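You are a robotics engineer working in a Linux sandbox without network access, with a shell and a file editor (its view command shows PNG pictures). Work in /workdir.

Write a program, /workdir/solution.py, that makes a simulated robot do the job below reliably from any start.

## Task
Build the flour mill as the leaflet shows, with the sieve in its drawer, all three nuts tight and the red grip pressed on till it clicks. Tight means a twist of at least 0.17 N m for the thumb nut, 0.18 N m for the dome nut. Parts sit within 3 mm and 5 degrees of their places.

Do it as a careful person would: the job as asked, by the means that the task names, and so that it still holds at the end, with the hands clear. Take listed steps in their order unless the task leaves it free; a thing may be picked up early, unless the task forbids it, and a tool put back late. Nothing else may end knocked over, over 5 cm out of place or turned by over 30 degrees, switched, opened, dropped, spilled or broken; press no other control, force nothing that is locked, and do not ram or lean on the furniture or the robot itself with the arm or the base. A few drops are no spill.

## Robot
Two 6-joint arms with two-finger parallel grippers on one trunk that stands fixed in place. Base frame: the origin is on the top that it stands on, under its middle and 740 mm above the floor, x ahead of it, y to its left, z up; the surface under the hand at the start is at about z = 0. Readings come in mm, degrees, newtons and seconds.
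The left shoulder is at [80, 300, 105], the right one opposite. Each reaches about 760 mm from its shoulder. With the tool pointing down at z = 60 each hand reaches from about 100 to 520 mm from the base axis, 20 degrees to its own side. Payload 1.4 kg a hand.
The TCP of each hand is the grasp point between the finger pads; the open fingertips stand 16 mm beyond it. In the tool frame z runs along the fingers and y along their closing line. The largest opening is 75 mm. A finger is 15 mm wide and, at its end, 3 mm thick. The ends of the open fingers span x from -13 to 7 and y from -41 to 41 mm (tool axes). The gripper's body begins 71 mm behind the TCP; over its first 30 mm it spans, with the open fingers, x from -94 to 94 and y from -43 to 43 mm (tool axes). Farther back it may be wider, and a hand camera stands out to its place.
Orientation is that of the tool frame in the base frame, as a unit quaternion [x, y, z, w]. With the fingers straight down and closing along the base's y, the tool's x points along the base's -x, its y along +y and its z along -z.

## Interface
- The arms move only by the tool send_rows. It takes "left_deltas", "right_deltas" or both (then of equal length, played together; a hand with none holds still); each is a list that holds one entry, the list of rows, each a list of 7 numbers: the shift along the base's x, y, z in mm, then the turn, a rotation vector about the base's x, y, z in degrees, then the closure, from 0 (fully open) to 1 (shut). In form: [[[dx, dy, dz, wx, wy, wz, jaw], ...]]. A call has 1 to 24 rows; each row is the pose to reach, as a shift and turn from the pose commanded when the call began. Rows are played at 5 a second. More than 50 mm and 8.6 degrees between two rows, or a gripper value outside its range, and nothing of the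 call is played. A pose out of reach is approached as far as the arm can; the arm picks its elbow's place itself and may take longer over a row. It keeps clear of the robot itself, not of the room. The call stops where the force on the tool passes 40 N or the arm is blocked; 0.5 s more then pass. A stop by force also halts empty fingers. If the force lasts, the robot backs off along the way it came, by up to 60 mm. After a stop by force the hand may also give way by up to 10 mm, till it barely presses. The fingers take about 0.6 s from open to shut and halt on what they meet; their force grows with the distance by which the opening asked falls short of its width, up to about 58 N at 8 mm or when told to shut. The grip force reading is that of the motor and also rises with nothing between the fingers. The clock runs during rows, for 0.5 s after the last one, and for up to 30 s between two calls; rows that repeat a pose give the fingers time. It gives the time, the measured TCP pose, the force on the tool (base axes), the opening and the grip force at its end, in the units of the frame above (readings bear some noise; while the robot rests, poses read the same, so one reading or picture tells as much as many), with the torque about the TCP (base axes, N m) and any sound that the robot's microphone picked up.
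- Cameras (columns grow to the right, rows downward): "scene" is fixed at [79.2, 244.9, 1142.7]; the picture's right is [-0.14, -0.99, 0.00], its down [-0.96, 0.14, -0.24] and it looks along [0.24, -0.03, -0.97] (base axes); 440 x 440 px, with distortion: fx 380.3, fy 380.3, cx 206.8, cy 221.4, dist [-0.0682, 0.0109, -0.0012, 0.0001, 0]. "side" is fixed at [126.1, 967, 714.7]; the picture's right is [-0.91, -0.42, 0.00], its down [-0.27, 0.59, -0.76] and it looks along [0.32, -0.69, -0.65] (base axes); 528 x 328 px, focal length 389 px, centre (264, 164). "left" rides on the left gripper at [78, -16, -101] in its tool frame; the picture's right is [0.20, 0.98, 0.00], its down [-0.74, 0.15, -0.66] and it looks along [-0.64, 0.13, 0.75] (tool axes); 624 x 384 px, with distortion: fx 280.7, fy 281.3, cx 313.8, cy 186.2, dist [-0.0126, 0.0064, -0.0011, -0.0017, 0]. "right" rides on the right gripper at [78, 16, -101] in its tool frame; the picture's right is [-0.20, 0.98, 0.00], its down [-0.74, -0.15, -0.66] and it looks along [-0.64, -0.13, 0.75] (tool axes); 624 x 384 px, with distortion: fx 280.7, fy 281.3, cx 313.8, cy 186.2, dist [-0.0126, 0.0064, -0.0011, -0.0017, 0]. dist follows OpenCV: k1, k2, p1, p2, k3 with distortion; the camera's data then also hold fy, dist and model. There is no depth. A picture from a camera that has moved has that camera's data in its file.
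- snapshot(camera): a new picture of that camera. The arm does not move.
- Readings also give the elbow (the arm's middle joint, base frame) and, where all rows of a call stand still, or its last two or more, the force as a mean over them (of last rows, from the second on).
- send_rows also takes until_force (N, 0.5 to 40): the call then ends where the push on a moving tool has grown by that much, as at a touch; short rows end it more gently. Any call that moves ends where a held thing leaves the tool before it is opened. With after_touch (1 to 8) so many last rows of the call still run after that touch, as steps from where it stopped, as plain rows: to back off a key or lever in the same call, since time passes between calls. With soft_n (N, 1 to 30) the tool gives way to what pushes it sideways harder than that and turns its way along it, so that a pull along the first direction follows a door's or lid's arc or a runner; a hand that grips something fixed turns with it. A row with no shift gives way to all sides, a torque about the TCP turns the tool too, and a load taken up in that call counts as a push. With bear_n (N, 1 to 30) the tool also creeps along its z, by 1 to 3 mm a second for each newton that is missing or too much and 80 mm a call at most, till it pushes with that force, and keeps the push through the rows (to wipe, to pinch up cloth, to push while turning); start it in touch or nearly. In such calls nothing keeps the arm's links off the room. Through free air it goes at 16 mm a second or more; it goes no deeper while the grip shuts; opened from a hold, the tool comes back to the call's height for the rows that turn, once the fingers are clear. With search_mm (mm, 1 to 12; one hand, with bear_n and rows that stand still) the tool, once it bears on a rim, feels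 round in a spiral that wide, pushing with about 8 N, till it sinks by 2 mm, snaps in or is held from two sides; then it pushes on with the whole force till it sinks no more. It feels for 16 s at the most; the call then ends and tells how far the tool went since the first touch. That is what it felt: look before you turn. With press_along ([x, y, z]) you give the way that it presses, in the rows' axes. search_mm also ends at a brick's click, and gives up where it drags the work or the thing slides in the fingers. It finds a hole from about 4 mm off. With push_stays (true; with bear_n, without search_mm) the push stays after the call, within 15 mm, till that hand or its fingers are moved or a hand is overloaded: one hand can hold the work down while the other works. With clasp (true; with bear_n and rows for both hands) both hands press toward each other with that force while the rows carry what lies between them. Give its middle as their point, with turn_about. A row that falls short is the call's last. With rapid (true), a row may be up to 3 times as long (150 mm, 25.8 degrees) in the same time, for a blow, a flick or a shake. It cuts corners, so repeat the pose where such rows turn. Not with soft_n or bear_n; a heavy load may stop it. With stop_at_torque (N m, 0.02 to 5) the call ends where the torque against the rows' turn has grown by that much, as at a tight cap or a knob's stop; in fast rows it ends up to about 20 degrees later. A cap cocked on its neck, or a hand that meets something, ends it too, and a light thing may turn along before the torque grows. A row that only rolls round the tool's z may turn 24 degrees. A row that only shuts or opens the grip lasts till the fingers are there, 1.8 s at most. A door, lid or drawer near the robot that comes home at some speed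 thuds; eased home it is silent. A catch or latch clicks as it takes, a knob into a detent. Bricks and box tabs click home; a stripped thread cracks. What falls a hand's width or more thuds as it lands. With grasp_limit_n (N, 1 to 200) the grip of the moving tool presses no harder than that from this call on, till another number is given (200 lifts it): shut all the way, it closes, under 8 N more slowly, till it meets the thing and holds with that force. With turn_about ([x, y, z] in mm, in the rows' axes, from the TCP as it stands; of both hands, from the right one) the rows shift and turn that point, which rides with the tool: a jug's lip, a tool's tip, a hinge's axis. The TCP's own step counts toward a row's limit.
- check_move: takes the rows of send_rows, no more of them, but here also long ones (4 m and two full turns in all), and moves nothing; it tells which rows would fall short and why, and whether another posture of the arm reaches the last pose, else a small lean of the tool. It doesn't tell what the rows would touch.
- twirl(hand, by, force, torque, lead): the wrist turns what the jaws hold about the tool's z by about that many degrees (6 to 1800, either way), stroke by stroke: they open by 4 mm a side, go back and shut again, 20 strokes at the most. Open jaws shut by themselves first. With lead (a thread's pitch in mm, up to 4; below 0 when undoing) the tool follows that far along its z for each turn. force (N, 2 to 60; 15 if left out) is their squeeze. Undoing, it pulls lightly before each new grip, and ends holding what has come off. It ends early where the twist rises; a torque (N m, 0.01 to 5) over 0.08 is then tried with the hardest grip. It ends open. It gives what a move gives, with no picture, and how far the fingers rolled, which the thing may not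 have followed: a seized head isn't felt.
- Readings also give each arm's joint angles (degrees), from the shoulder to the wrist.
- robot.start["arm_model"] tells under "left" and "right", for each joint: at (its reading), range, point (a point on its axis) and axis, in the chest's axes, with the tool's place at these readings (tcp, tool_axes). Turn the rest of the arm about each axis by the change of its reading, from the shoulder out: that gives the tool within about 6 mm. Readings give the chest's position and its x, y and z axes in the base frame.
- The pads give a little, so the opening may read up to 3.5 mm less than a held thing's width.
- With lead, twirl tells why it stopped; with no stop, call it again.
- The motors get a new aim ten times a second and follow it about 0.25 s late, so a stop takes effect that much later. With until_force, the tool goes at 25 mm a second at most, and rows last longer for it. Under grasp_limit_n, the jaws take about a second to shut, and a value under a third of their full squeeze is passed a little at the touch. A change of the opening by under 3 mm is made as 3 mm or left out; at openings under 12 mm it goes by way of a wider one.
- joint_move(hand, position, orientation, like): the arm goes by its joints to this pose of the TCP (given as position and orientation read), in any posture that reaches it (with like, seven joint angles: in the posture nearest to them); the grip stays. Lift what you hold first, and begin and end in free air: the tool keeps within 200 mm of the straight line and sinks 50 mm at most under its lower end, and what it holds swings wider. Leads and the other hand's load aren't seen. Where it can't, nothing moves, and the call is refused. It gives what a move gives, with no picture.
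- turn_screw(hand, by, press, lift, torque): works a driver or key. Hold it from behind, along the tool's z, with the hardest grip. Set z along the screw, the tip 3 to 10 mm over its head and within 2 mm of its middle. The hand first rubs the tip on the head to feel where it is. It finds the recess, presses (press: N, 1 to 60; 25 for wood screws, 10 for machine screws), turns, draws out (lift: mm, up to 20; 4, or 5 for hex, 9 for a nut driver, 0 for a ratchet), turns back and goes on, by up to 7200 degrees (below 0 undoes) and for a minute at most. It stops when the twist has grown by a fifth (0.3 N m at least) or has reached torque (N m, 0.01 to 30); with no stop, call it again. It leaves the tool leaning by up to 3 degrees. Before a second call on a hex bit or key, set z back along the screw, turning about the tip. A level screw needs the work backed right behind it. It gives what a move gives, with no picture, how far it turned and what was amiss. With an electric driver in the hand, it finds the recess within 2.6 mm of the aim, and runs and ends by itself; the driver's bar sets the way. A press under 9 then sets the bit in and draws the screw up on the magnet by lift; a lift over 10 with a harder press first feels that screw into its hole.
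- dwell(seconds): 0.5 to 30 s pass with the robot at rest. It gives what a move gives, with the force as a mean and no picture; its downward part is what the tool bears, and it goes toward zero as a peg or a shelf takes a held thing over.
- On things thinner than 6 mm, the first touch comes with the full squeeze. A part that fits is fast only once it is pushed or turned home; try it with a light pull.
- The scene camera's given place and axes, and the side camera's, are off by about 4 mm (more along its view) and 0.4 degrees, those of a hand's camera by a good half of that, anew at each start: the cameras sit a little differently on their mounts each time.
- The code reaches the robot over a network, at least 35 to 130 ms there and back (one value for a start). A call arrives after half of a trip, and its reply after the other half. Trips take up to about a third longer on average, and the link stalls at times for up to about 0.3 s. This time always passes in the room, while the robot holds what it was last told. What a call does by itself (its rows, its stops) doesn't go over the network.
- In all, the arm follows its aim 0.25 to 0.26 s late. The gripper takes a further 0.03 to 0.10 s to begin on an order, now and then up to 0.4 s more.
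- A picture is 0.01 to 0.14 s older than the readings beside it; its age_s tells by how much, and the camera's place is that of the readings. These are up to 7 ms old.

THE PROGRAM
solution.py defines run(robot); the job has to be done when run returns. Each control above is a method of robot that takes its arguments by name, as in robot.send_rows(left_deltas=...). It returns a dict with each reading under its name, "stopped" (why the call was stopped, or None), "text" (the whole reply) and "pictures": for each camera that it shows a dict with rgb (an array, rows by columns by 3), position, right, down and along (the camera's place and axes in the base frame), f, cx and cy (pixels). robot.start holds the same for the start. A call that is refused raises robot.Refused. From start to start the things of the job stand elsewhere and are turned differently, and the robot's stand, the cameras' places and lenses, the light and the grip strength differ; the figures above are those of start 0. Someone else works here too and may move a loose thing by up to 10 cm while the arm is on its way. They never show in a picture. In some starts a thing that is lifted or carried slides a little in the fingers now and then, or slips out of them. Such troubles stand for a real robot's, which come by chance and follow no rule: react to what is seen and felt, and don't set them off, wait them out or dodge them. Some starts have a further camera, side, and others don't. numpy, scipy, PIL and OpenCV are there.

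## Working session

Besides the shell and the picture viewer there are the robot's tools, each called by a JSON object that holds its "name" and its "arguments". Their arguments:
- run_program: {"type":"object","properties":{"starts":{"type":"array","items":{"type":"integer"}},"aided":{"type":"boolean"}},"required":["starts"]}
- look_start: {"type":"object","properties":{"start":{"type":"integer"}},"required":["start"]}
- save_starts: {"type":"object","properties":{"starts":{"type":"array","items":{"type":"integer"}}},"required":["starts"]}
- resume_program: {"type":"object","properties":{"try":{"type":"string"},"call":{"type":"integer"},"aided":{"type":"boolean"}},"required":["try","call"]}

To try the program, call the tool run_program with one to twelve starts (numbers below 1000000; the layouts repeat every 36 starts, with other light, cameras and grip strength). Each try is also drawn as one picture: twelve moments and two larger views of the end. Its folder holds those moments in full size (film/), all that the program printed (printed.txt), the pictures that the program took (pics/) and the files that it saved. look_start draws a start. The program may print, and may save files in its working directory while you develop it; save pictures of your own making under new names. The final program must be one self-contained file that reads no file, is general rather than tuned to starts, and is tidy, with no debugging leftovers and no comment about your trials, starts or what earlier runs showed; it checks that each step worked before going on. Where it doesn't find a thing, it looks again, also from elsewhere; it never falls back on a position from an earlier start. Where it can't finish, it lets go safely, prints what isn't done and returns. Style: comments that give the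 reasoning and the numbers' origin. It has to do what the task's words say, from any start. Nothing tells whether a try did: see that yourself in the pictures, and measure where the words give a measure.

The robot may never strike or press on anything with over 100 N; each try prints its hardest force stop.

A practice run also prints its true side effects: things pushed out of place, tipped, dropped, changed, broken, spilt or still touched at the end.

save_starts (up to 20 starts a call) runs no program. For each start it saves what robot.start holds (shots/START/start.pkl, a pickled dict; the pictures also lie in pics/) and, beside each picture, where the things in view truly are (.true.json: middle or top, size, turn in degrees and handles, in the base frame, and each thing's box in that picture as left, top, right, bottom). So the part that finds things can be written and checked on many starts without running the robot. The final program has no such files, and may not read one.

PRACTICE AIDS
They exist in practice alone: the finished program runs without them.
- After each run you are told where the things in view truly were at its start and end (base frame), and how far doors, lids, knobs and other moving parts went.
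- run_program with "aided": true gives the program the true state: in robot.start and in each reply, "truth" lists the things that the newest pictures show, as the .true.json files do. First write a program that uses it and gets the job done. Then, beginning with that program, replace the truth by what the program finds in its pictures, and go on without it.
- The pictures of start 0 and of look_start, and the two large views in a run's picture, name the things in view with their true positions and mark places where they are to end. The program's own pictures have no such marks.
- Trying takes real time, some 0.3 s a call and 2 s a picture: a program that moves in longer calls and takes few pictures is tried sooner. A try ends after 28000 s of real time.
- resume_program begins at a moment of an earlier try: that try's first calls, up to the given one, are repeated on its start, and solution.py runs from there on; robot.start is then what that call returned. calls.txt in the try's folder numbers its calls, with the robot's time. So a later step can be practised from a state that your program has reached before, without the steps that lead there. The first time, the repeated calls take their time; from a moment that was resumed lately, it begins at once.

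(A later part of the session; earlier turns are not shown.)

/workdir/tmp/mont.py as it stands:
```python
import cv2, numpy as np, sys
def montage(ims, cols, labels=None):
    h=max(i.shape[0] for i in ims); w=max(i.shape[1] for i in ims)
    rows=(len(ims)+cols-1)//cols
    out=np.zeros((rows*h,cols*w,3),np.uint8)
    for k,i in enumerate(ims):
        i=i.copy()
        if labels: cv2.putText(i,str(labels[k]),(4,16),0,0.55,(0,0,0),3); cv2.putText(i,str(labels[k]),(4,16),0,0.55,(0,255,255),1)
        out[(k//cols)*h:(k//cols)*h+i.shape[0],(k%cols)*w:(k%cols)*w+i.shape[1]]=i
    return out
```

```bash
cd /workdir; cat src/p50_arm.py src/p55_clear.py src/p60_world.py
```

```text
# ----------------------------------------------------------------------------
# Moving an arm. Poses here are true poses as far as the belief knows them;
# they are turned into the robot's own terms only when rows are sent.
# ----------------------------------------------------------------------------


class Trouble(Exception):
    """A step did not work; it may be tried again."""


SLACK = np.array([0.6, 0.6, 0.6, 0.17, 0.17, 0.17])  # what the arm's error model leaves unexplained


def read_pose(reply, side):
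    return pose(reply[side + "_position"], Rotation.from_quat(reply[side + "_orientation"]).as_matrix())


class Arm:
    def __init__(self, world, side):
        self.world, self.side, belief = world, side, world.belief
        start = world.robot.start
        self.origin = pose(ARM_BASE[side])
        self.aim = self.read = read_pose(start, side)  # commanded and measured pose, in the robot's terms
        self.base = Frame(belief, None, self.origin, [5, 5, 5, 1, 1, 0.3])
        self.joints = Joints(belief, self.base)
        self.joints.set(solve_joints(inverse(self.origin) @ self.read))
        self.tool = Frame(belief, self.joints, np.eye(4), SLACK)
        self.mount = inverse(self.read) @ Picture(start["pictures"][side]).reported
        self.eye = Frame(belief, self.tool, self.mount, [1.4, 1.4, 3.2, 0.2, 0.2, 0.2])
        self.opening = self.width = float(start[side + "_gripper_width"])  # asked and measured
        self.force, self.torque = np.zeros(3), np.zeros(3)
        self.held = None

    @property
    def pose(self):
        return self.tool.pose

    def note(self, read):
        """Take in a new reading. The farther the arm went, the less the old slack tells of the new."""
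        q = solve_joints(inverse(self.origin) @ read)
        if q is None:
            return
        way = norm(q - self.joints.read)
        self.read = read
        self.joints.set(q)
        if way > 0.1:
            keep, cov, rows = math.exp(-way / 20), self.world.belief.cov, self.tool.rows
            cov[rows, :] *= keep
            cov[:, rows] *= keep
            self.tool.local = nudged(np.eye(4), keep * difference(self.tool.local, np.eye(4)))
            self.tool.loosen(SLACK * math.sqrt(1 - keep * keep))
            self.joints.loosen([0.004 * math.sqrt(way)] * 6 + [0] * 6)

    def joints_for(self, T):
        """The joint readings at which the tool truly stands at T; None where it can't."""
        q = solve_joints(inverse(self.base.pose) @ T @ inverse(self.tool.local))
        return None if q is None else 2 * q - self.joints.truly(q - self.joints.errors[:6]) - self.joints.errors[:6]

    def load(self):
        return [(body_of(t.kind), inverse(self.pose) @ t.pose) for t in self.world.things if t.rides_on(self.tool)]

    def keeps_level(self):
        return len(self.load()) > 1

    def radial(self, place):
        return bearing(place - self.origin[:3, 3])

    def command(self, q):
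        return self.origin @ linkage(q)[0]

    def rows(self, aims, openings):
        return [[*(T[:3, 3] - self.aim[:3, 3]).tolist(), *turn_vector(T[:3, :3] @ self.aim[:3, :3].T).tolist(),
                 float(np.clip(1 - opening / FULL_OPENING, 0, 1))] for T, opening in zip(aims, openings)]

    def send(self, aims, openings=None, **options):
        """Play rows; returns why they stopped early, if they did."""
        openings = openings or [self.opening] * len(aims)
        for i in range(0, len(aims), 24):
            part = slice(i, i + 24)
            reply = self.world.call("send_rows", **{self.side + "_deltas": [self.rows(aims[part], openings[part])]},
                                    **options)
            stopped = reply["stopped"] or next((key for key in reply if "out of reach" in key), None)
            self.aim, self.opening = aims[part][-1], openings[part][-1]
            # After a stop, or where the tool gave way, the robot's command is where the tool is.
            if stopped or "bear_n" in options or "soft_n" in options:
                self.aim = self.read
            if stopped:
                return stopped
        return None

    def grip(self, opening, **options):
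        self.send([self.aim], [opening], **options)
        return self.width

    def follow(self, corners, step=30.0, turn=6.0, **options):
        """Go through these joint readings, straight between them in joint space."""
        q, aims = solve_joints(inverse(self.origin) @ self.aim), []
        for goal in corners:
            probe = [self.command(q + (goal - q) * t) for t in np.linspace(0, 1, 9)]
            moves = np.array([difference(b, a) for a, b in zip(probe, probe[1:])])
            n = int(8.3 * max(norm(moves[:, :3], axis=1).max() / step, norm(moves[:, 3:], axis=1).max() / turn)) + 1
            aims += [self.command(q + (goal - q) * k / n) for k in range(1, n + 1)]
            q = goal
        # Half a step at each end, so that the soft arm neither jerks nor swings on.
        if len(aims) > 1:
            aims = [between(self.aim, aims[0], 0.4), *aims[:-1], between(aims[-2], aims[-1], 0.7), aims[-1]]
        return self.send(aims + aims[-1:], **options)

    def travel(self, T):
        """To the true pose T, round whatever is in the way."""
        goal = self.joints_for(T)
        if joint_room(goal) < 0.3:
            raise Trouble("out of reach")
        stopped = self.follow(Space(self).route(goal, self.world.random))
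        if stopped:
            raise Trouble(f"the {self.side} arm was stopped on its way: {stopped}")

    def aim_for(self, T):
        q = self.joints_for(T)
        if joint_room(q) < 0.3:
            raise Trouble("out of reach")
        return self.command(q)

    def line_to(self, aim, step, start=None):
        start = self.aim if start is None else start
        move = difference(aim, start)
        n = int(max(norm(move[:3]) / step, norm(move[3:]) / 4.0)) + 1
        return [between(start, aim, k / n) for k in range(1, n + 1)]

    def move(self, T, step=15.0, **options):
        """Straight to the true pose T."""
        aims = self.line_to(self.aim_for(T), step)
        return self.send(aims + aims[-1:], **options)

    def push(self, T, step=15.0, **options):
        """Move the command by as much as the tool is short of T, keeping the lag that friction gives."""
        want = self.aim_for(T)
        aim = pose(self.aim[:3, 3] + want[:3, 3] - self.read[:3, 3],
                   want[:3, :3] @ self.read[:3, :3].T @ self.aim[:3, :3])
        aims = self.line_to(aim, step)
        return self.send(aims + aims[-1:], **options)


def between(T0, T1, t):
    return nudged(T0, difference(T1, T0) * t)
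# ----------------------------------------------------------------------------
# Keeping clear of things.
# ----------------------------------------------------------------------------


class Body:
    """Solids with points on their edges, for measuring the gap to another body."""

    def __init__(self, solids, gap=6.0):
        self.solids = [s for s in solids if s.reach > 0 and s.colour]
        self.points = skin(self.solids, gap)
        self.middle = (self.points.min(0) + self.points.max(0)) / 2
        self.reach = norm(self.points - self.middle, axis=1).max()

    def distance(self, points, enough):
        """The least distance of the points from this body, or `enough` if it is more."""
        points = points[np.square(points - self.middle).sum(1) < (self.reach + enough) ** 2]
        for solid in self.solids if len(points) else ():
            near = points[np.square(points - solid.middle).sum(1) < (solid.reach + max(enough, 0)) ** 2]
            if len(near):
                enough = min(enough, solid.distance(near).min())
        return enough

    def gap(self, T, other, other_T, enough):
        D = inverse(T) @ other_T
        if norm(carry(D, other.middle) - self.middle) > self.reach + other.reach + enough:
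            return enough
        enough = self.distance(carry(D, other.points), enough)
        return other.distance(carry(inverse(D), self.points), enough)


@functools.lru_cache(maxsize=None)
def body_of(kind):
    return Body(SHAPES[kind])


@functools.lru_cache(maxsize=None)
def fingers_body(opening):
    return Body([Hull(c, "hand") for side in (-1, 1) for c in finger_corners(side, opening)], 8.0)


# The rails, the motor on the roll axis and the camera on its boom, as the other hand's camera shows them.
PALM = Body([box(-94, 10, -45, 45, -100, -62, "hand"), tube(32, 0, -170, -100, "hand", (-44, 0)),
             box(0, 75, -30, 30, -135, -108, "hand"), box(68, 100, -35, 35, -135, -95, "hand")], 12.0)
LINK_RADIUS = 42.0


def link_points(base, q, first=1):
    """Points along the middles of an arm's links."""
    points = carry(base, linkage(q)[1][first:5])
    return np.vstack([a + np.outer(np.linspace(0, 1, int(norm(b - a) / 25) + 2), b - a)
                      for a, b in zip(points, points[1:])])


class Space:
    """What one arm has to keep clear of, as things stand now."""

    def __init__(self, arm, without=()):
        world = arm.world
        self.arm, self.base = arm, arm.base.pose
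        self.bodies = [(body_of(t.kind), t.pose) for t in world.things
                       if t.known and t not in without and not t.rides_on(arm.tool)] + world.obstacles
        other = world.other(arm)
        self.bodies += [(PALM, other.pose), (fingers_body(round(other.width)), other.pose)]
        self.links = link_points(other.base.pose, other.joints.read, 0)
        self.middles = np.array([carry(T, body.middle) for body, T in self.bodies])
        self.reaches = np.array([body.reach for body, _ in self.bodies])

    def gap_of(self, body, T, enough):
        near = norm(self.middles - carry(T, body.middle), axis=1) < self.reaches + body.reach + enough
        for i in np.flatnonzero(near):
            enough = body.gap(T, *self.bodies[i], enough)
        return enough

    def gap(self, q, opening, load=(), enough=15.0, tips=True):
        """The least gap at these joint readings. `load` lists (body, pose in the tool's frame).
        Without `tips` the fingers and the load may be at the table."""
        q = self.arm.joints.truly(q)
        T = self.base @ linkage(q)[0]
        links = link_points(self.base, q)
        for body, at in [(PALM, T), (fingers_body(round(opening)), T)] + [(b, T @ G) for b, G in load]:
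            if tips or body is PALM:
                enough = min(enough, carry(at, body.points)[:, 2].min())
            # The palm is allowed 4 mm less, as the big joints' errors act on it by a long lever.
            enough = self.gap_of(body, at, enough + 4) - 4 if body is PALM else self.gap_of(body, at, enough)
        own = np.vstack([self.base[:3, 3] - np.outer((0, 35, 70), UP), links[:9]])
        hand = carry(T, PALM.points[::5])
        enough = min(enough, cdist(hand, np.vstack([own, self.links])).min() - LINK_RADIUS - 10,
                     cdist(links, self.links).min() - 2 * LINK_RADIUS - 10)
        near = cdist(self.middles, links).min(1) < self.reaches + LINK_RADIUS + enough
        for i in np.flatnonzero(near):
            body, at = self.bodies[i]
            enough = body.distance(carry(inverse(at), links), enough + LINK_RADIUS) - LINK_RADIUS
        return enough

    def free_between(self, q0, q1, margin, opening, load):
        """Is the straight way in joint space clear? The wider a gap, the longer the next stride."""
        speed = np.abs(q1 - q0) @ np.radians([560, 560, 420, 260, 210, 150])  # bounds any point's way
        t = 0.0
        while t < 1:
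            gap = self.gap(q0 + t * (q1 - q0), opening, load, 60.0)
            if gap < margin:
                return False
            t += max(10.0, 1.5 * (gap - margin)) / max(speed, 1.0)
        return True

    def route(self, goal, random):
        """Joint readings to go through to the goal: straight if possible, else over the top."""
        arm = self.arm
        opening, load, start = arm.width, arm.load(), arm.joints.read
        margin = min(14.0, self.gap(start, opening, load) - 2, self.gap(goal, opening, load) - 2)

        def raised(q, height, inward=0.0):
            T = self.base @ linkage(q)[0]
            out = heading(arm.radial(T[:3, 3]))
            T = shifted(T, UP * height - out * inward)
            for lean in (0, 8, 16, 24, 32, 44)[:3 if arm.keeps_level() else 6]:  # leaning out reaches higher
                high = arm.joints_for(turned(T, np.cross(out, UP) * lean, T[:3, 3]))
                if joint_room(high) > 2:
                    return high
            return None

        @functools.lru_cache(maxsize=None)
        def free(a, b):
            return self.free_between(np.array(a), np.array(b), margin, opening, load)

        low = [(self.base @ linkage(q)[0])[2, 3] for q in (start, goal)]
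        ways = [[]] + [[raised(q, max(0, level - z), inward) for q, z in zip((start, goal), low)]
                       for inward in (0, 60) for level in (110, 150, 190, 230, 270, 310)]
        for attempt in range(300):
            if attempt >= len(ways):
                t = random.uniform(0.2, 0.8)
                ways.append([raised(start, random.uniform(10, 200), random.uniform(-40, 100)),
                             raised(start + t * (goal - start), random.uniform(40, 260), random.uniform(-40, 160)),
                             raised(goal, random.uniform(10, 200), random.uniform(-40, 100))])
            way = [start] + [q for q in ways[attempt] if q is not None] + [goal]
            legs = [(tuple(a), tuple(b)) for a, b in zip(way, way[1:])]
            if all(free(*leg) for leg in legs):
                return way[1:]
        raise Trouble("no clear way")
# ----------------------------------------------------------------------------
# The world as the program knows it, and how pictures improve that.
# ----------------------------------------------------------------------------

KIT = ["case", "drawer", "sieve", "rack", "shaft", "pillar", "pillar", "cone", "ring", "hopper", "bridge",
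       "thumb nut", "thumb nut", "bush", "spacer", "crank", "dome nut", "grip"]


TALL = ("shaft", "pillar")


def pose_spread(shifts, turns, about):
    """Nudges of one sigma each, as columns, with the turns taken about a point."""
    return adjoint(pose(about)) @ np.diag([*shifts, *turns])


def lying(kind, shift, turn):
    """The spread of a thing that lies flat on the table."""
    return np.array([shift, shift, 0.05, 0.05, 0.05, 0 if kind in ROUND else turn])


class World:
    def __init__(self, robot):
        self.robot, self.belief = robot, Belief()
        self.random = np.random.default_rng(0)
        self.things = [Thing(self.belief, kind) for kind in KIT]
        self.obstacles = []
        self.arms = {side: Arm(self, side) for side in ARM_BASE}
        self.tones, self.heard = {}, ""

    def all(self, kind):
        return [thing for thing in self.things if thing.kind == kind]

    def the(self, kind):
        return self.all(kind)[0]

    def other(self, arm):
        return next(a for a in self.arms.values() if a is not arm)

    def call(self, name, **arguments):
        try:
            reply = getattr(self.robot, name)(**arguments)
        except self.robot.Refused as refusal:
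            raise Trouble(f"{name} was refused: {refusal}") from None
        for side, arm in self.arms.items():
            if side + "_position" in reply:
                arm.note(read_pose(reply, side))
                arm.width = float(reply[side + "_gripper_width"])
                arm.force = np.array(reply.get(side + "_mean force", reply[side + "_wrist_force"]), float)
                arm.torque = np.array(reply[side + "_ft_torque"], float)
        return reply

    def hiders(self, but=None):
        """All that may stand between a camera and a thing."""
        bodies = [(t.solids, t.pose) for t in self.things if t.known and t is not but]
        return bodies + [([s for s in hand_solids(round(arm.width, 1)) if s.reach], arm.pose)
                         for arm in self.arms.values()]

    def balance(self, picture, camera, eye):
        """Cameras differ in brightness and colour cast, so colours are judged against the table's."""
        pixels = np.stack(np.meshgrid(*(np.arange(4, n, 12) for n in picture.size)), -1).reshape(-1, 2)
        rays = picture.rays(pixels) @ eye[:3, :3].T
        x, y, _ = (eye[:3, 3] - rays * (eye[2, 3] / np.minimum(rays[:, 2:], -1e-6))).T
        bare = (x > 0) & (x < 500) & (np.abs(y) < 500)
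        bare[bare] = cast(self.hiders(), eye[:3, 3], rays[bare])[1] < 0
        if bare.sum() > 60 or camera not in self.tones and bare.any():
            self.tones[camera] = np.median(picture.tone[pixels[bare, 1], pixels[bare, 0]], axis=0)
        picture.table = self.tones.get(camera, np.median(picture.tone, axis=(0, 1)))

    def snapshot(self, arm):
        picture = Picture(self.call("snapshot", camera=arm.side)["pictures"][arm.side])
        arm.note(picture.reported @ inverse(arm.mount))  # given to more digits than the reading
        self.balance(picture, arm.side, arm.eye.pose)
        return picture

    def set_mount(self, arm, picture):
        """The fingers are at a known place in the tool's frame: they show how the camera sits."""
        link = self.belief.link(arm.tool, arm.eye)
        found = fit(picture, arm.eye.pose, hand_solids(round(arm.width, 1)), arm.pose, [],
                    link @ self.belief.cov @ link.T, self.random)
        if found and found.edge > 0.4:
            self.belief.learn(link, found.weight, found.pull)

    def doubt(self, thing):
        """The covariance of what may have happened to a thing unseen: a slide between the fingers,
        a nudge on the table, or a part not being quite down."""
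        if any(thing is arm.held for arm in self.arms.values()):
            slide = adjoint(inverse(thing.local)) @ pose_spread((3, 0.3, 3), (0.5, 5, 0.5), (0, 0, FINGER_TIP - 4))
            return slide @ slide.T + np.diag(np.square([0, 0, 10 if thing.kind in TALL else 2, 0, 0, 0]))
        return np.diag(np.square([0.5, 0.5, 4, 2, 2, 0] if thing.parent else lying(thing.kind, 6, 5)))

    def measure(self, picture, eye, thing, wary=False):
        """Fit one thing to a picture and learn from it. True if it was seen, False if it is not
        where it should be, None if it is out of view. When wary, a wider search is made as well."""
        link = self.belief.link(thing, eye)
        cov = link @ self.belief.cov @ link.T
        scene = picture, eye.pose, thing.solids, thing.pose, self.hiders(thing)
        found = fit(*scene, cov, self.random)
        if found is None or found.count < 20:
            return None
        if wary:
            doubt = self.doubt(thing)
            wide = fit(*scene, cov + doubt, self.random)
            if wide and wide.good and wide.count > 0.5 * found.count and wide.score > found.score + 0.06:
                self.belief.cov[thing.rows, thing.rows] += doubt
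                found = wide
        self.log_fit(picture, eye, thing, found, wary and found is wide)
        if found.good:
            self.belief.learn(link, found.weight, found.pull)
        return found.good

    def log_fit(self, *details):
        pass

    def look(self, arm, *wanted, extra=2):
        """Take a picture with a hand's camera and measure the wanted things, after the `extra` others
        that show largest, which steady the estimate. Tells whether all the wanted ones were seen."""
        picture = self.snapshot(arm)
        eye = inverse(arm.eye.pose)
        sizes = {}
        for thing in self.things:
            body = body_of(thing.kind)
            middle = carry(eye @ thing.pose, body.middle)
            if thing in wanted or thing.known and 0 < middle[2] < 420 and picture.inside(picture.project(middle)):
                sizes[thing] = body.reach / norm(middle) * (1.0 if thing.solids[0].colour in TONES else 0.2)
        order = sorted(sizes, key=sizes.get, reverse=True)
        spare = [thing for thing in order if thing not in wanted][extra:]
        self.seen = {thing: self.measure(picture, arm.eye, thing, thing in wanted[:1])
                     for thing in order if thing not in spare}
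        return all(self.seen[thing] for thing in wanted)
```

```bash
cd /workdir; cat src/p70_handle.py src/p80_fit.py; echo ------; cat dev/h.py dev/x1.py; echo -----; cat solution.py
```

```text
# ----------------------------------------------------------------------------
# Taking hold of things and carrying them.
# ----------------------------------------------------------------------------

# A hold: where the fingertips go in the thing's frame, which way the fingers lean, the width between
# them, and the least, best and greatest lean. The arm reaches the top of the mill only with the hand
# leaning outward, and a part keeps the lean it was picked with; the camera would meet the table
# beyond some 40 degrees.
Hold = collections.namedtuple("Hold", "point yaws width leans")
HOLDS = {
    # The case is turned by its green seat, with a rod passing between the fingers.
    "case": [Hold((0, 0, 75.0), (-24, -12, 0, 12, 24, 156, 168, 180, 192, 204), 69.4, (20, 20, 20))],
    # The inner finger goes into the sieve and clamps its wall to the drawer's front.
    "drawer": [Hold((0, -65.5, 34), (0, 180), 13.0, (-10, 5, 35))],
    "sieve": [Hold((x, 0, 8), (90, -90), 2.0, (0, 15, 45)) for x in (-42.5, 42.5)]
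    + [Hold((0, y, 8), (0, 180), 2.0, (0, 15, 45)) for y in (-51.5, 51.5)],
    "shaft": [Hold((0, 0, 66), (0,), 11.4, (15, 25, 55))],
    "cone": [Hold((0, 0, 1.8), (0,), 35.4, (10, 35, 45))],
    "ring": [Hold((0, 0, 19), (0,), 60.0, (10, 45, 50))],
    "hopper": [Hold((0, y, 36), (0,), 3.5, (10, 30, 45)) for y in (-42.3, 42.3)],
    "pillar": [Hold((0, 0, 57), (0,), 17.0, (10, 30, 45))],
    "bridge": [Hold((0, 0, 1.8), (0, 180), 30.0, (10, 35, 40))],
    "thumb nut": [Hold((0, 0, 2.2), (0,), 24.0, (10, 30, 40))],
    "bush": [Hold((0, 0, 9), (0,), 28.0, (10, 30, 40))],
    "spacer": [Hold((0, 0, 1.8), (0,), 26.0, (10, 30, 40))],
    "crank": [Hold((0, 0, 1.8), (0, 180), 24.0, (10, 35, 40))],
    "dome nut": [Hold((0, 0, 2.5), (0,), 25.0, (10, 35, 40))],
    "grip": [Hold((0, 0, 20), (0,), 31.6, (10, 35, 45))],
}
Grasp = collections.namedtuple("Grasp", "pose width cost")  # the tool's pose in the thing's frame


def leaning(point, yaw, lean):
    """The tool's pose with the fingers leaning toward `yaw` and their lowest corner at the point's
    height, set back so that the point's plumb line runs well inside their faces."""
    axes = rz(yaw) @ ry(-lean) @ FINGERS_DOWN
    back = float(np.clip(FINGER_FRONT - lean / 8, 2.8, FINGER_FRONT))
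    return pose(np.array(point, float) - heading(yaw) * back - axes @ (FINGER_FRONT, 0, FINGER_TIP), axes)


def grasps(kind):
    return [Grasp(leaning(hold.point, yaw, lean), hold.width, abs(lean - hold.leans[1]) / 10)
            for hold in HOLDS[kind] for yaw in hold.yaws for lean in range(hold.leans[0], hold.leans[2] + 1, 5)]


def spins(kind):
    """The turns about its axis that leave a thing looking the same."""
    return range(0, 360, 15) if kind in ROUND else (0, 180) if kind in ("bridge", "sieve") else (0,)


def spun(angle):
    return upright(0, 0, 0, angle)


def lifted(T, height):
    return shifted(T, UP * height)


def opened(width, play):
    return min(FULL_OPENING, width + 2 * play)


def joint_cost(arm, poses):
    """0 for poses that the arm takes with ease, more near the ends of its joints, infinite beyond."""
    qs = [arm.joints_for(T) for T in poses]
    room = min(joint_room(q) for q in qs)
    if room < 3:
        return math.inf, qs
    return max(0, 12 - room) / 4 + (abs(qs[0][5]) + abs(qs[0][4])) / 90, qs


def gap_cost(gap):
    return math.inf if gap < 2.5 else max(0.0, 12 - gap) ** 2 / 20


def cheapest(choices, extra):
    """Of (cost, choice) pairs the one that is cheapest with extra(choice) added, which is slow to find."""
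    best = (math.inf, None)
    for cost, choice in sorted(choices, key=lambda item: item[0]):
        if cost >= best[0]:
            break
        cost += extra(choice)
        if cost < best[0]:
            best = (cost, choice)
    return best


PICK_HEIGHTS = (0, 15, 35, 60)


def plan_pick(space, kind, T, grasp):
    """The cost of taking a thing at T with this grasp, and the spin at which that is."""
    choices = []
    for spin in (spins(kind) if kind in ROUND else (0,)):
        cost, qs = joint_cost(space.arm, [lifted(T @ spun(spin) @ grasp.pose, h) for h in PICK_HEIGHTS])
        choices.append((cost, (spin, qs)))
    opening = opened(grasp.width, 8)
    cost, choice = cheapest(choices, lambda c: gap_cost(min(space.gap(q, opening, tips=False) for q in c[1])))
    return cost, choice and choice[0]


def settle(arm, goal, point, sideways, up=1.0, tries=6):
    """Bring a point of the tool to where it is at the goal pose. The joints stick and then slip by
    about a millimetre, so this takes a few pushes."""
    for attempt in range(tries):
        miss = carry(goal, point) - carry(arm.pose, point)
        askew = norm(difference(goal, arm.pose)[3:])
        landed = attempt > 1 and -2 < miss[2] < 0  # the fingertips may be on the table already
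        if norm(miss[:2]) < sideways and (abs(miss[2]) < up or landed) and askew < 1.5:
            return True
        # Small turns are left alone: correcting them would set more joints slipping.
        arm.push(goal if askew > 1.0 else shifted(arm.pose, miss * (1.0 if attempt < 3 else 0.7)))
    return False


def reach_for(arm, thing, grasp, spin, heights):
    """Bring the open fingers down round a thing, measuring it again from each of the heights."""
    def goal(height=0.0):
        return lifted(thing.pose @ spun(spin) @ grasp.pose, height)

    arm.grip(opened(grasp.width, 8))
    arm.travel(goal(heights[0]))
    for n, height in enumerate(heights):
        if n and arm.move(goal(height), step=10, until_force=14):
            raise Trouble(f"the fingers met something over the {thing.kind}")
        if not arm.world.look(arm, thing, extra=1 if n else 2):
            raise Trouble(f"the {thing.kind} is not where it was")
    settle(arm, goal(), (FINGER_FRONT, 0, FINGER_TIP), 1.2, 0.7)


def shut_on(arm, thing, grasp, spin=0):
    width = arm.grip(0)
    if abs(width - grasp.width + 1) > 4:
        raise Trouble(f"the fingers closed on {width:.0f} mm, which is not the {thing.kind}")
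    thing.local = thing.local @ spun(spin)
    thing.hand_to(arm.tool)
    arm.held = thing


def pick(arm, thing, grasp, spin):
    """Take a thing up from where it stands and check that it came along."""
    world = arm.world
    reach_for(arm, thing, grasp, spin, (PICK_HEIGHTS[-1], 22, 3))
    shut_on(arm, thing, grasp, spin)
    centre_in_fingers(arm, thing, grasp)
    world.look(arm, thing, extra=0)
    arm.move(lifted(arm.pose, 30), step=10)
    thing.loosen([0.3, 0.3, 0.3, 1.0, 1.0, 0.5])
    if not world.look(arm, thing, extra=0):
        raise Trouble(f"the {thing.kind} did not come along")
    if thing.place[2] < 28:
        arm.move(lifted(arm.pose, 35 - thing.place[2]), step=10)


def centre_in_fingers(arm, thing, grasp):
    """Shutting moves the thing to the middle between the fingers and squares it to their faces."""
    belief = thing.belief
    to_thing = adjoint(inverse(thing.local))
    free = to_thing @ np.diag([0.3, 4.0, 0.3, 3.0, 0.5, 3.0])
    belief.cov[thing.rows, thing.rows] += free @ free.T
    link = adjoint(thing.local) @ belief.link(thing, arm.tool)
    miss = difference(inverse(thing.local @ grasp.pose), np.eye(4))
    weight = np.diag(np.array([0, 1 / 0.3, 0, 1 / 0.6, 0, 0 if thing.kind in ROUND else 1 / 0.8]) ** 2)
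    if thing.kind in ROUND:  # only its axis is squared, which leans in the tool's frame
        about = np.r_[0, 0, 0, np.cross(thing.local[:3, 2], (0, 1, 0))]
        weight[3, 3] = 0
        weight += np.outer(about, about) / 0.6 ** 2
    belief.learn(link, weight, weight @ miss)
# ----------------------------------------------------------------------------
# Moving the case, and lowering parts onto it.
# ----------------------------------------------------------------------------


def shift_case(arm, grasp, goal):
    """Slide the case to the goal pose. It weighs more than a hand may lift, so the hand only takes
    half of the weight, which halves the friction."""
    world = arm.world
    case = world.the("case")
    reach_for(arm, case, grasp, 0, (60, 25, 10))
    shut_on(arm, case, grasp)
    level = arm.aim[2, 3]
    arm.send(arm.line_to(lifted(arm.aim, 26), 10))  # the arm gives about 0.45 N for each mm
    for _ in range(4):
        miss = goal[:3, 3] - case.place
        turn = wrap(yaw_of(goal) - yaw_of(case.pose))
        if norm(miss[:2]) < 5 and abs(turn) < 3:
            break
        n = int(max(norm(miss[:2]) / 8, abs(turn) / 3)) + 1
        centre = carry(arm.read, case.local[:3, 3])
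        arm.send([shifted(turned(arm.aim, UP * turn * k / n, centre), miss * (1, 1, 0) * k / n)
                  for k in [*range(1, n + 1), n]])
        case.loosen([1.5, 1.5, 1.5, 2, 2, 2 + abs(turn) / 4])
        world.look(arm, case)
    arm.send(arm.line_to(pose((*arm.read[:2, 3], level), arm.read[:3, :3]), 10))
    arm.grip(FULL_OPENING)
    arm.held = None
    case.put(None, upright(*case.place[:2], 0, yaw_of(case.pose)), lying("case", 3, 3))
    world.look(arm, case)
    arm.move(lifted(arm.pose, 60))
    world.look(arm, case)


# A seat: where a part's foot ends in the case's frame, the heights of its foot at which it meets
# something that it has to slip over or into, and how far above the seat it may be let go.
Seat = collections.namedtuple("Seat", "kind x z gates drop")
SHAFT_FOOT = 64.8
SHAFT_TOP, SHOULDER_TOP = SHAFT_FOOT + SHAFT_LENGTH, SHAFT_FOOT + 103
STACK = [
    Seat("shaft", 0, SHAFT_FOOT, (BEARING_TOP,), 0),
    Seat("cone", 0, 86.8, (SHAFT_TOP, SHOULDER_TOP), 32),
    Seat("ring", 0, DECK, (SHAFT_TOP, 81.3), 2),
    Seat("hopper", 0, 94, (SHAFT_TOP, 102), 0),
    Seat("pillar", ROD_X, DECK, (ROD_TOP,), 16),
    Seat("pillar", -ROD_X, DECK, (ROD_TOP,), 16),
    Seat("bridge", 0, 146, (SHAFT_TOP, ROD_TOP), 0),
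]


def plan_put(space, seat, T, grasp):
    """The cost of lowering a part to T with this grasp, and the spin and the height of letting go."""
    top = seat.gates[0] - seat.z + 16
    heights = np.r_[np.arange(top, seat.drop + 8, -16), np.arange(seat.drop, -1, -4)]
    choices = []
    for spin in spins(seat.kind):
        cost, _ = joint_cost(space.arm, [lifted(T @ spun(spin) @ grasp.pose, h) for h in (top, heights[-1])])
        choices.append((cost, spin))
    lowest = {}

    def extra(spin):
        best, least = math.inf, 15.0
        for h in heights:
            # Seated, the fingertips are close over the part below: judge from 3 mm higher.
            q = space.arm.joints_for(lifted(T @ spun(spin) @ grasp.pose, h + 3))
            least = min(least, space.gap(q, opened(grasp.width, 3)) if q is not None else 0)
            if gap_cost(least) == math.inf:
                break
            if h <= seat.drop and gap_cost(least) + h / 6 < best:
                best, lowest[spin] = gap_cost(least) + h / 6, h
        return best

    cost, spin = cheapest(choices, extra)
    return cost, (spin, lowest.get(spin))


def lower(arm, thing, seat, spin, release):
    """Thread the held part down to its seat and let go."""
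    world = arm.world
    case = world.the("case")

    def goal(z):
        return case.pose @ upright(seat.x, 0, z, spin) @ inverse(thing.local)

    def height():
        return carry(inverse(case.pose), thing.place)[2]

    def look():
        thing.loosen([0.1, 0.1, 0.1, 0.3, 0.3, 0.2])
        world.look(arm, thing, case, extra=2)
        if not world.seen[thing]:
            raise Trouble(f"the {thing.kind} is not in the fingers")

    arm.travel(goal(seat.gates[0] + 16))
    look()
    end = seat.z + release
    for gate in seat.gates:
        def through():
            return height() < max(gate - 4, end + 1.5)

        for attempt in range(4):
            if through():
                break
            arm.push(goal(gate + 5), step=6)
            look()
            settle(arm, goal(gate + 2.5), thing.local[:3, 3], 0.6, 1.5)
            world.note("aligned", difference(thing.pose, case.pose @ upright(seat.x, 0, gate, spin)))
            arm.send(arm.line_to(lifted(arm.aim, -10), 1.5))
            world.note("sank to", difference(thing.pose, case.pose @ upright(seat.x, 0, gate, spin)))
            if not through():
                arm.send([arm.aim] * 2, bear_n=5, search_mm=4, press_along=[0, 0, -1])
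                world.note("searched", difference(thing.pose, case.pose @ upright(seat.x, 0, gate, spin)))
        if not through():
            raise Trouble(f"the {thing.kind} does not go on")
    for _ in range(2):
        arm.push(goal(end), step=4)
    if not release:
        arm.send(arm.line_to(lifted(arm.aim, -5), 3))
    look()
    world.note("end", difference(thing.pose, case.pose @ upright(seat.x, 0, end, spin)))
    arm.grip(opened(arm.width, 4))
    arm.held = None
    thing.put(case, upright(seat.x, 0, seat.z, spin), [0.3, 0.3, 1.5, 0.3, 0.3, 0.3])
    arm.move(lifted(arm.pose, 12))
    world.look(arm, thing, case)
    world.note("seated", difference(thing.local, upright(seat.x, 0, seat.z, spin)))
    arm.move(lifted(arm.pose, max(25, seat.gates[0] - end)))
------
"""dev harness: logging, overlays, truth, checkpoints"""
import sys,os,time,pickle,json,traceback,glob
sys.path.insert(0,'/workdir/dev')
import mill; from mill import *
from k import watchdog
np.set_printoptions(precision=1,suppress=True,linewidth=170)
KIND={'mill case':'case','flour drawer':'drawer','flour sieve':'sieve','mill shaft':'shaft','grinding cone':'cone','grinding ring':'ring','mill hopper':'hopper','bridge bar':'bridge','bearing bush':'bush','copper spacer':'spacer','crank grip':'grip'}
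LOG=[None]; N=[0]; T0=time.time()
def log(*a):
    if LOG[0] is None: LOG[0]=open('log.txt','w')
    print(*a,file=LOG[0],flush=True)
def tpose(t):
    k=KIND.get(t['name'],t['name']); T=upright(t['centre'][0],t['centre'][1],t['foot_top_z'][0],t['yaw'])
    if k=='drawer': T=T@pose((0,20,0))
    if k=='crank': T=T@pose((-42,0,0))
    return k,T
def from_truth(w,things,grip=None,sig=2.0):
    seen={}
    for t in things:
        k,T=tpose(t)
        if k not in SHAPES: continue
        th=w.all(k)[seen.get(k,0)]; seen[k]=seen.get(k,0)+1; th.put(None,T,lying(k,sig,2)); th.known=True
    s=w.the('shaft').place; ps=sorted((p.place for p in w.all('pillar')),key=lambda p:norm(p-s))
    r=w.the('rack'); r.put(None,upright(ps[0][0],ps[0][1],0,bearing(s-ps[1])-90),lying('rack',sig,2)); r.known=True
    if grip: g=w.the('grip'); g.put(None,upright(*grip),lying('grip',4,0)); g.known=True
def overlay(w,pic,eye,res,z=2):
    im=cv2.resize(pic.rgb[:,:,::-1],None,fx=z,fy=z,interpolation=cv2.INTER_CUBIC)
    for t,ok in res.items():
        if ok is None: continue
        s=Sight(pic,eye,t.solids,t.pose,w.hiders(t))
        for u in s.pixels(s.points): cv2.circle(im,tuple(np.round((u+.5)*z-.5).astype(int)),0 if ok else 1,(255,255,0) if ok else (255,0,255),-1)
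    return im[::-1,::-1].copy()
class Tap:
    """wraps robot: numbers and logs calls"""
    def __init__(s,robot): s.robot=robot; s.start=robot.start; s.Refused=robot.Refused; s.last=robot.start
    def __getattr__(s,name):
        def f(**k):
            N[0]+=1
            try: r=getattr(s.robot,name)(**k)
            except s.Refused as e: log(N[0],name,'REFUSED',e); raise
            if 'truth' in r: s.truth=r['truth']
            if name=='send_rows':
                h=[x for x in k if x.endswith('_deltas')][0]; rows=k[h][0]; h=h[:-7]
                odd=[l for l in r['text'].split('\n') if not l.startswith(('left_','right_','time','chest','left joints','right joints','truth'))]
                log(N[0],f"t={r['time']:.0f}",h[0],len(rows),'d',np.array(rows[-1][:6]),'j%.2f'%rows[-1][6],{a:b for a,b in k.items() if not a.endswith('_deltas')} or '','got',np.array(r[h+'_position'])-s.last[h+'_position'],turn_vector(read_pose(r,h)[:3,:3]@read_pose(s.last,h)[:3,:3].T),'z',r[h+'_position'][2],'w',r[h+'_gripper_width'],r[h+'_grasp_force'],'F',np.array(r.get(h+'_mean force',r[h+'_wrist_force'])),'M',r[h+'_ft_torque'],odd or '',r['stopped'] or '')
            elif name!='snapshot': log(N[0],name,{a:b for a,b in k.items() if not a.endswith('_deltas')},[l for l in r['text'].split('\n') if not l.startswith(('left_','right_','time','chest','left joints','right joints','truth'))])
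            if 'time' in r: s.last=r
            return r
        return f
FITS=[]
def log_fit(self,picture,eye,thing,found,wide): FITS.append(f"{thing.kind}{' WIDE' if wide else ''}{'' if found.good else ' BAD'} n{found.count} e{found.edge:.2f} f{-1 if found.fill is None else found.fill:.2f} s{found.surprise:.0f} d{norm(found.nudge[:3]):.1f}")
World.log_fit=log_fit
_look=World.look; _snap=World.snapshot
def snap(self,arm): self.lastpic=_snap(self,arm); return self.lastpic
def look(self,arm,*wanted,**k):
    FITS.clear(); t=time.time(); res=_look(self,arm,*wanted,**k)
    log(N[0],'look',f'{time.time()-t:.1f}s',' | '.join(FITS))
    if SAVE[0]: os.makedirs('ov',exist_ok=True); cv2.imwrite(f'ov/{N[0]:04d}.jpg',overlay(self,self.lastpic,arm.eye.pose,self.seen),[1,88])
    return res
SAVE=[True]
World.look=look; World.snapshot=snap
def checkpoint(obj,w,name):
    r,p=w.robot,getattr(w,'lastpic',None); w.robot=None; w.lastpic=None
    pickle.dump((N[0],obj),open(f'ck_{name}.pkl','wb')); w.robot=r; log('== checkpoint',name,'call',N[0],f'real {time.time()-T0:.0f}s')
def restore(path,robot):
    watchdog(1500); N[0],w=pickle.load(open(path,'rb')); w.robot=Tap(robot)
    for t in w.things: t.solids=SHAPES[t.kind]
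    return w.robot,w

def versus(w,*kinds):
    """estimate against truth for things in the newest pictures"""
    for t in getattr(w.robot,'truth',[]):
        k,T=tpose(t)
        if k in kinds:
            th=min(w.all(k),key=lambda x:norm(x.place-T[:3,3])); log('   truth',k,t['centre'],t['foot_top_z'],'yaw',t['yaw'],'tilt',t.get('tilt'),'| est',th.place,'yaw %.1f lean %.1f'%(yaw_of(th.pose),lean_of(th.pose)))
World.note=lambda self,*a: log('  *',*a)

def refind(w,t):
    """dev: take the thing's place from the truth"""
    w.robot.snapshot(camera='scene'); L=[tpose(x) for x in w.robot.truth]; others=[o for o in w.all(t.kind) if o is not t]
    L=[T for k,T in L if k==t.kind and all(norm(o.place-T[:3,3])>10 for o in others)]
    t.put(None,L[0],lying(t.kind,2,2)); t.known=True; log('refound',t.kind,t.place)
def fetch(w,a,t,g):
    for i in range(2):
        c,spin=plan_pick(Space(a,[t]),t.kind,t.pose,g)
        try: return pick(a,t,g,spin)
        except Trouble as e: log('TROUBLE',e); a.move(lifted(a.pose,60)); refind(w,t)
    raise Trouble('fetch')
from h import *
import h
def setup(robot,grip=None):
    watchdog(900)
    R=Tap(robot); w=World(R); from_truth(w,robot.start['truth']['things'] if isinstance(robot.start['truth'],dict) else robot.start['truth'],grip)
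    for s,a in w.arms.items(): w.set_mount(a,Picture(R.start['pictures'][s]))
    return R,w
def take(w,a,t):
    sp=Space(a,[t]); best=min(((plan_pick(sp,t.kind,t.pose,g),g) for g in grasps(t.kind)),key=lambda x:x[0][0]+x[1].cost)
    (c,spin),g=best; log('pick',t.kind,c,spin,g.cost); pick(a,t,g,spin); return g

def plan(w,a,t,seat):
    t0=time.time(); case=w.the('case'); sp=Space(a,[t]); T=case.pose@upright(seat.x,0,seat.z); out=[]
    for g in grasps(t.kind):
        c1,spin=plan_pick(sp,t.kind,t.pose,g)
        if c1==math.inf: continue
        c2,put=plan_put(sp,seat,T,g); out.append((c1+c2+g.cost,c1,c2,g,spin,put))
    b=min(out,key=lambda x:x[0]); log('plan',t.kind,np.array(b[:3]),'lean',round(180-lean_of(b[3].pose)),b[4:],f'{time.time()-t0:.1f}s'); return b[3:]
def do(w,a,seat):
    case=w.the('case'); t=next(t for t in w.all(seat.kind) if not t.rides_on(case))
    g,spin,put=plan(w,a,t,seat); pick(a,t,g,spin); lower(a,t,seat,*put); versus(w,t.kind,'case')
-----
import sys; sys.path.insert(0,'/workdir/dev')
from x1 import *
def run(robot):
    R,w=restore('/workdir/runs/017_start0/ck_bridge2.pkl',robot); a=w.arms['left']; case=w.the('case')
    for t in w.things:
        if t.parent is case: t.put(case,upright(round(t.local[0,3]/56)*56,0,{'pillar':74}.get(t.kind,t.local[2,3]),yaw_of(t.local)),np.zeros(6))
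    t=w.the('thumb nut'); g=[g for g in grasps(t.kind) if g.cost==0][0]
    gr=w.the('grip'); gr.put(None,upright(213,3),lying('grip',2,0)); gr.known=True
    fetch(w,a,t,g); checkpoint(w,w,"held")
    G=[inverse(t.local)]
    goal=lambda z,sp: case.pose@upright(56,0,z,sp)@G[0]
    off=lambda: log('   off',carry(inverse(case.pose@upright(56,0,0)),t.place),'lean %.1f'%lean_of(t.pose))
    a.travel(goal(186,95)); w.look(a,t,case); G[0]=inverse(t.local); a.push(goal(175,95)); w.look(a,t,case); G[0]=inverse(t.local)
    settle(a,goal(172.5,95),t.local[:3,3],.5,1.5); off()
    a.send(a.line_to(lifted(a.aim,-12),1.5)); off(); w.look(a,t,case); off(); versus(w,'thumb nut')
    a.send(a.line_to(lifted(a.aim,-8),1.5)); off(); w.look(a,t,case); off(); versus(w,'thumb nut')
    checkpoint(w,w,'on')
    z=t.place[2]-8
    for n in range(4):
        a.send([a.aim_for(goal(z,s)) for s in range(90,-11,-5)]); off(); w.look(a,t,case); off(); versus(w,'thumb nut')
        zt=carry(a.pose,inverse(G[0])[:3,3])[2]
        a.move(goal(zt,-10)); a.grip(32); R.snapshot(camera='left'); versus(w,'thumb nut')
        a.send([a.aim_for(goal(zt,s)) for s in range(-5,96,5)]); a.grip(0); z=zt-8
```

View /workdir/start0/pics/000_scene.png

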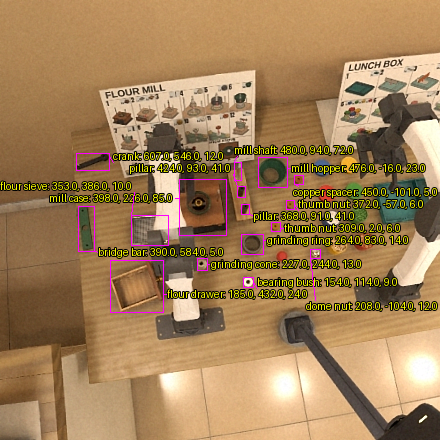

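```bash
cd /workdir; ls tmp | head -100; ls shots/0 shots/0/pics; cat shots/0/pics/000_scene.true.json | head -80; cat dev/last.sh dev/brief.sh dev/mo.py dev/k.py
```

```text
D.pkl
a.png
b.png
ba.pkl
eyes.pkl
kb.py
m.png
m0.png
m1.png
m2.png
mont.py
off.py
picture_old.txt
plan1.pkl
plan1.py
t.py
t1
shots/0:
pics
start.pkl

shots/0/pics:
000_left.json
000_left.png
000_left.true.json
000_right.json
000_right.png
000_right.true.json
000_scene.json
000_scene.png
000_scene.true.json
000_side.json
000_side.png
000_side.true.json
{"time_s": 0.0, "things": [{"name": "mill case", "centre": [398.0, 226.0, 85.0], "size": [150.0, 150.0, 170.0], "yaw": -91.0, "tilt": 0, "foot_top_z": [0.0, 170.0], "box": [179, 179, 226, 235]}, {"name": "flour drawer", "centre": [185.0, 432.0, 24.0], "size": [120.0, 141.0, 48.0], "yaw": 13.0, "tilt": 0, "foot_top_z": [0.0, 48.0], "box": [110, 260, 163, 312]}, {"name": "flour sieve", "centre": [353.0, 386.0, 10.0], "size": [87.0, 105.0, 19.0], "yaw": 175.0, "tilt": 0, "foot_top_z": [0.0, 19.0], "box": [131, 215, 168, 245]}, {"name": "mill shaft", "centre": [480.0, 94.0, 72.0], "size": [18.0, 18.0, 135.0], "yaw": -89.0, "tilt": 0, "foot_top_z": [5.0, 140.0], "box": [234, 162, 241, 180]}, {"name": "grinding cone", "centre": [227.0, 244.0, 13.0], "size": [36.0, 36.0, 26.0], "yaw": 120.0, "tilt": 0, "foot_top_z": [0.0, 26.0], "box": [197, 258, 207, 270]}, {"name": "grinding ring", "centre": [264.0, 83.0, 14.0], "size": [60.0, 60.0, 28.0], "yaw": 20.0, "tilt": 0, "foot_top_z": [0.0, 28.0], "box": [241, 234, 263, 254]}, {"name": "mill hopper", "centre": [476.0, -16.0, 23.0], "size": [88.0, 88.0, 46.0], "yaw": -91.0, "tilt": 0, "foot_top_z": [0.0, 46.0], "box": [258, 157, 287, 187]}, {"name": "pillar", "centre": [368.0, 91.0, 41.0], "size": [18.0, 17.0, 72.0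], "yaw": -89.0, "tilt": 0, "foot_top_z": [5.0, 77.0], "box": [241, 204, 249, 214]}, {"name": "pillar", "centre": [424.0, 93.0, 41.0], "size": [18.0, 17.0, 72.0], "yaw": -89.0, "tilt": 0, "foot_top_z": [5.0, 77.0], "box": [237, 186, 245, 197]}, {"name": "bridge bar", "centre": [390.0, 584.0, 5.0], "size": [136.0, 30.0, 10.0], "yaw": 3.0, "tilt": 0, "foot_top_z": [0.0, 10.0], "box": [78, 206, 94, 251]}, {"name": "bearing bush", "centre": [154.0, 114.0, 9.0], "size": [28.0, 28.0, 18.0], "yaw": 124.0, "tilt": 0, "foot_top_z": [0.0, 18.0], "box": [243, 277, 253, 287]}, {"name": "copper spacer", "centre": [450.0, -101.0, 5.0], "size": [26.0, 26.0, 9.0], "yaw": -49.0, "tilt": 0, "foot_top_z": [0.0, 9.0], "box": [294, 175, 303, 184]}, {"name": "crank", "centre": [607.0, 546.0, 12.0], "size": [108.0, 24.0, 24.0], "yaw": 104.0, "tilt": 0, "foot_top_z": [0.0, 24.0], "box": [76, 153, 109, 170]}, {"name": "thumb nut", "centre": [309.0, 2.0, 6.0], "size": [25.0, 24.0, 12.0], "yaw": -82.0, "tilt": 0, "foot_top_z": [0.0, 12.0], "box": [271, 222, 280, 231]}, {"name": "thumb nut", "centre": [372.0, -57.0, 6.0], "size": [25.0, 24.0, 12.0], "yaw": -23.0, "tilt": 0, "foot_top_z": [0.0, 12.0], "box": [286, 200, 294, 209]}, {"name": "dome nut", "centre": [208.0, -104.0, 12.0], "size": [26.0, 26.0, 23.0], "yaw": -16.0, "tilt": 0, "foot_top_z": [0.0, 23.0], "box": [310, 249, 320, 258]}]}#!/bin/bash
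d=$(ls -d /workdir/runs/* | tail -1); echo $d; sed -E 's/ +/ /g; s/\[ /[/g; s/ \]/]/g' $d/log.txt | cut -c1-${1:-230}; tail -5 $d/printed.txt | cut -c1-300; date
#!/bin/bash
/workdir/dev/last.sh ${1:-200} | grep -vE '^[0-9]+ t=' 
"""mo.py run cols scale n1 n2 ... -> tmp/m.png montage of overlays (ov/) ; prefix r for raw pics"""
import sys,glob,cv2; sys.path.insert(0,'/workdir/tmp')
from mont import montage
d=sorted(glob.glob('/workdir/runs/*'))[-1] if sys.argv[1]=='-' else glob.glob(f'/workdir/runs/{sys.argv[1]}*')[0]
cols=int(sys.argv[2]); sc=float(sys.argv[3]); ims=[]; L=sys.argv[4:]
for n in L:
    if n[0]=='r':
        f=glob.glob(f'{d}/pics/{int(n[1:]):03d}_*.png')[0]; im=cv2.imread(f); im=cv2.resize(im,None,fx=2,fy=2,interpolation=cv2.INTER_CUBIC)
        if 'left' in f or 'right' in f: im=im[::-1,::-1]
    else: im=cv2.imread(f'{d}/ov/{int(n):04d}.jpg')
    ims.append(cv2.resize(im,None,fx=sc,fy=sc,interpolation=cv2.INTER_AREA))
cv2.imwrite('/workdir/tmp/m.png',montage(ims,cols,L))
"""exploration helpers"""
import numpy as np, pickle, time
from scipy.spatial.transform import Rotation as Rot
np.set_printoptions(precision=2,suppress=True,linewidth=160)
def rx(a): a=np.radians(a); c,s=np.cos(a),np.sin(a); return np.array([[1,0,0],[0,c,-s],[0,s,c]])
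def ry(a): a=np.radians(a); c,s=np.cos(a),np.sin(a); return np.array([[c,0,s],[0,1,0],[-s,0,c]])
def rz(a): a=np.radians(a); c,s=np.cos(a),np.sin(a); return np.array([[c,-s,0],[s,c,0],[0,0,1]])
def rvec(R): return Rot.from_matrix(R).as_rotvec(degrees=True)
def rmat(v): return Rot.from_rotvec(v,degrees=True).as_matrix()
DOWN=np.diag([-1.,1,-1])
BASE={'left':np.array([60,300,105.]),'right':np.array([60,-300,105.])}
LO=np.array([-148,-88,2,-88,-88,-118.]); HI=np.array([148,118,175,88,88,118.])
def q_read(h,r):
    a=r[h+'_joint angles']; s=1 if h=='left' else -1
    return np.array([-s*a[0],a[1],a[3],a[4],s*(a[5]-90),s*a[6]])
def chain(h,q):
    R0=rz(q[0]); S=BASE[h]+R0@[20,0,0]; R1=R0@ry(q[1]); E=S+R1@[0,0,264.]
    R2=R1@ry(q[2]-90); J=E+R2@[245,0,60.]; R3=R2@ry(q[3]-90); W=J+R3@[0,0,-74.]
    R4=R3@rx(q[4]); R=R4@rz(q[5])@DOWN; p=W+R@[44,0,166.3]
    pts=np.array([BASE[h],S,E,J,W,W]); ax=np.array([R0[:,2],R0[:,1],R0[:,1],R0[:,1],R3[:,0],R4[:,2]])
    return p,R,pts,ax
def fk(h,q): return chain(h,q)[:2]
def ik(h,p,R):
    W=np.asarray(p)-R@[44,0,166.3]-BASE[h]
    q0=np.degrees(np.arctan2(W[1],W[0])); R0=rz(q0); W=R0.T@W; M=R0.T@R@DOWN
    pitch=np.degrees(np.arctan2(M[0,2],M[2,2])); q4=-np.degrees(np.arcsin(M[1,2])); q5=np.degrees(np.arctan2(M[1,0],M[1,1]))
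    J=W+ry(pitch)@[0,0,74.]-[20,0,0]; d=np.hypot(J[0],J[2]); L=np.hypot(245,60)
    c=(d*d-264**2-L*L)/(2*264*L)
    if abs(c)>1: return None
    e=np.arccos(c); q1=np.degrees(np.arctan2(J[0],J[2])-np.arctan2(L*np.sin(e),264+L*np.cos(e)))
    q2=np.degrees(e+np.arctan2(60,245))
    return np.array([q0,q1,q2,(pitch+180-q1-q2+180)%360-180,q4,q5])
def margin(q): return -99 if q is None else min((q-LO).min(),(HI-q).min())
def ori(yaw,tilt,roll=0): return rz(yaw)@ry(-tilt)@rx(roll)@DOWN
def pose(h,r): return np.array(r[h+'_position'],float),Rot.from_quat(r[h+'_orientation']).as_matrix()
def project(pic,X):
    X=np.atleast_2d(X)-pic['position']; z=X@pic['along']; x=X@pic['right']/z; y=X@pic['down']/z
    k1,k2,p1,p2,k3=pic.get('dist',np.zeros(5)); r2=x*x+y*y; g=1+r2*(k1+r2*(k2+r2*k3))
    return np.c_[pic['f']*(x*g+2*p1*x*y+p2*(r2+2*x*x))+pic['cx'],pic.get('fy',pic['f'])*(y*g+p1*(r2+2*y*y)+2*p2*x*y)+pic['cy']]
class Rig:
    def __init__(s,robot):
        s.robot=robot; s.r=robot.start; s.log=[('start',None,robot.start)]; s.jaw={h:1-s.r[h+'_gripper_width']/75 if s.r[h+'_gripper_width']<74 else 0 for h in BASE}
    def call(s,name,**k):
        r=getattr(s.robot,name)(**k); s.log.append((name,k,r))
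        if 'time' in r: s.r=r
        odd=[l for l in r['text'].split('\n') if not l.startswith(('left_','right_','time','chest','left joints','right joints','taken'))]
        if odd or r['stopped']: print('   !',name,r['stopped'],odd)
        return r
    def rows(s,h,rows,**k):
        for i in range(0,len(rows),24):
            part=np.array(rows[i:i+24],float)
            if i:
                b=np.array(rows[i-1],float); part[:,:3]-=b[:3]; part[:,3:6]=[rvec(rmat(w)@rmat(b[3:6]).T) for w in part[:,3:6]]
            r=s.call('send_rows',**{h+'_deltas':[part.tolist()]},**k)
            if r['stopped']: break
        return r
    def q(s,h): return q_read(h,s.r)
    def pose(s,h): return pose(h,s.r)
    def goq(s,h,q1,step=30,hold=1):
        q0=s.q(h); p0,R0=fk(h,q0)
        for n in range(1,200):
            P=[fk(h,q0+(q1-q0)*k/n) for k in range(n+1)]
            if all(np.linalg.norm(a[0]-b[0])<step and np.linalg.norm(rvec(a[1]@b[1].T))<7 for a,b in zip(P,P[1:])): break
        rows=[[*(p-p0),*rvec(R@R0.T),s.jaw[h]] for p,R in P[1:]]
        return s.rows(h,rows+[rows[-1]]*hold)
    def go(s,h,p,R,**k):
        q=ik(h,p,R); assert margin(q)>1,(p,q)
        return s.goq(h,q,**k)
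    def line(s,h,p,R=None,step=20,hold=1,**k):
        p0,R0=s.pose(h); return s.rel(h,np.array(p)-p0,rvec(R@R0.T) if R is not None else (0,0,0),step,hold,**k)
    def rel(s,h,d,w=(0,0,0),step=20,hold=1,**k):
        d=np.array(d,float); w=np.array(w,float); n=int(max(np.linalg.norm(d)/step,np.linalg.norm(w)/6))+1
        rows=[[*(d*i/n),*(w*i/n),s.jaw[h]] for i in range(1,n+1)]
        return s.rows(h,rows+[rows[-1]]*hold,**k)
    def grip(s,h,j,n=2,**k):
        s.jaw[h]=j; return s.rows(h,[[0,0,0,0,0,0,j]]*n,**k)
    def snap(s,c):
        return s.call('snapshot',camera=c)
    def save(s,name='log.pkl'): pickle.dump(s.log,open(name,'wb'))
def watchdog(sec):
    import threading, os, sys, signal
    def boom(*a): raise TimeoutError('watchdog')
    try: signal.signal(signal.SIGALRM,boom); signal.alarm(int(sec))
    except ValueError: print('no signal')
    def die(): print('WATCHDOG',flush=True); os._exit(3)
    t=threading.Timer(sec+20,die); t.daemon=True; t.start()
```

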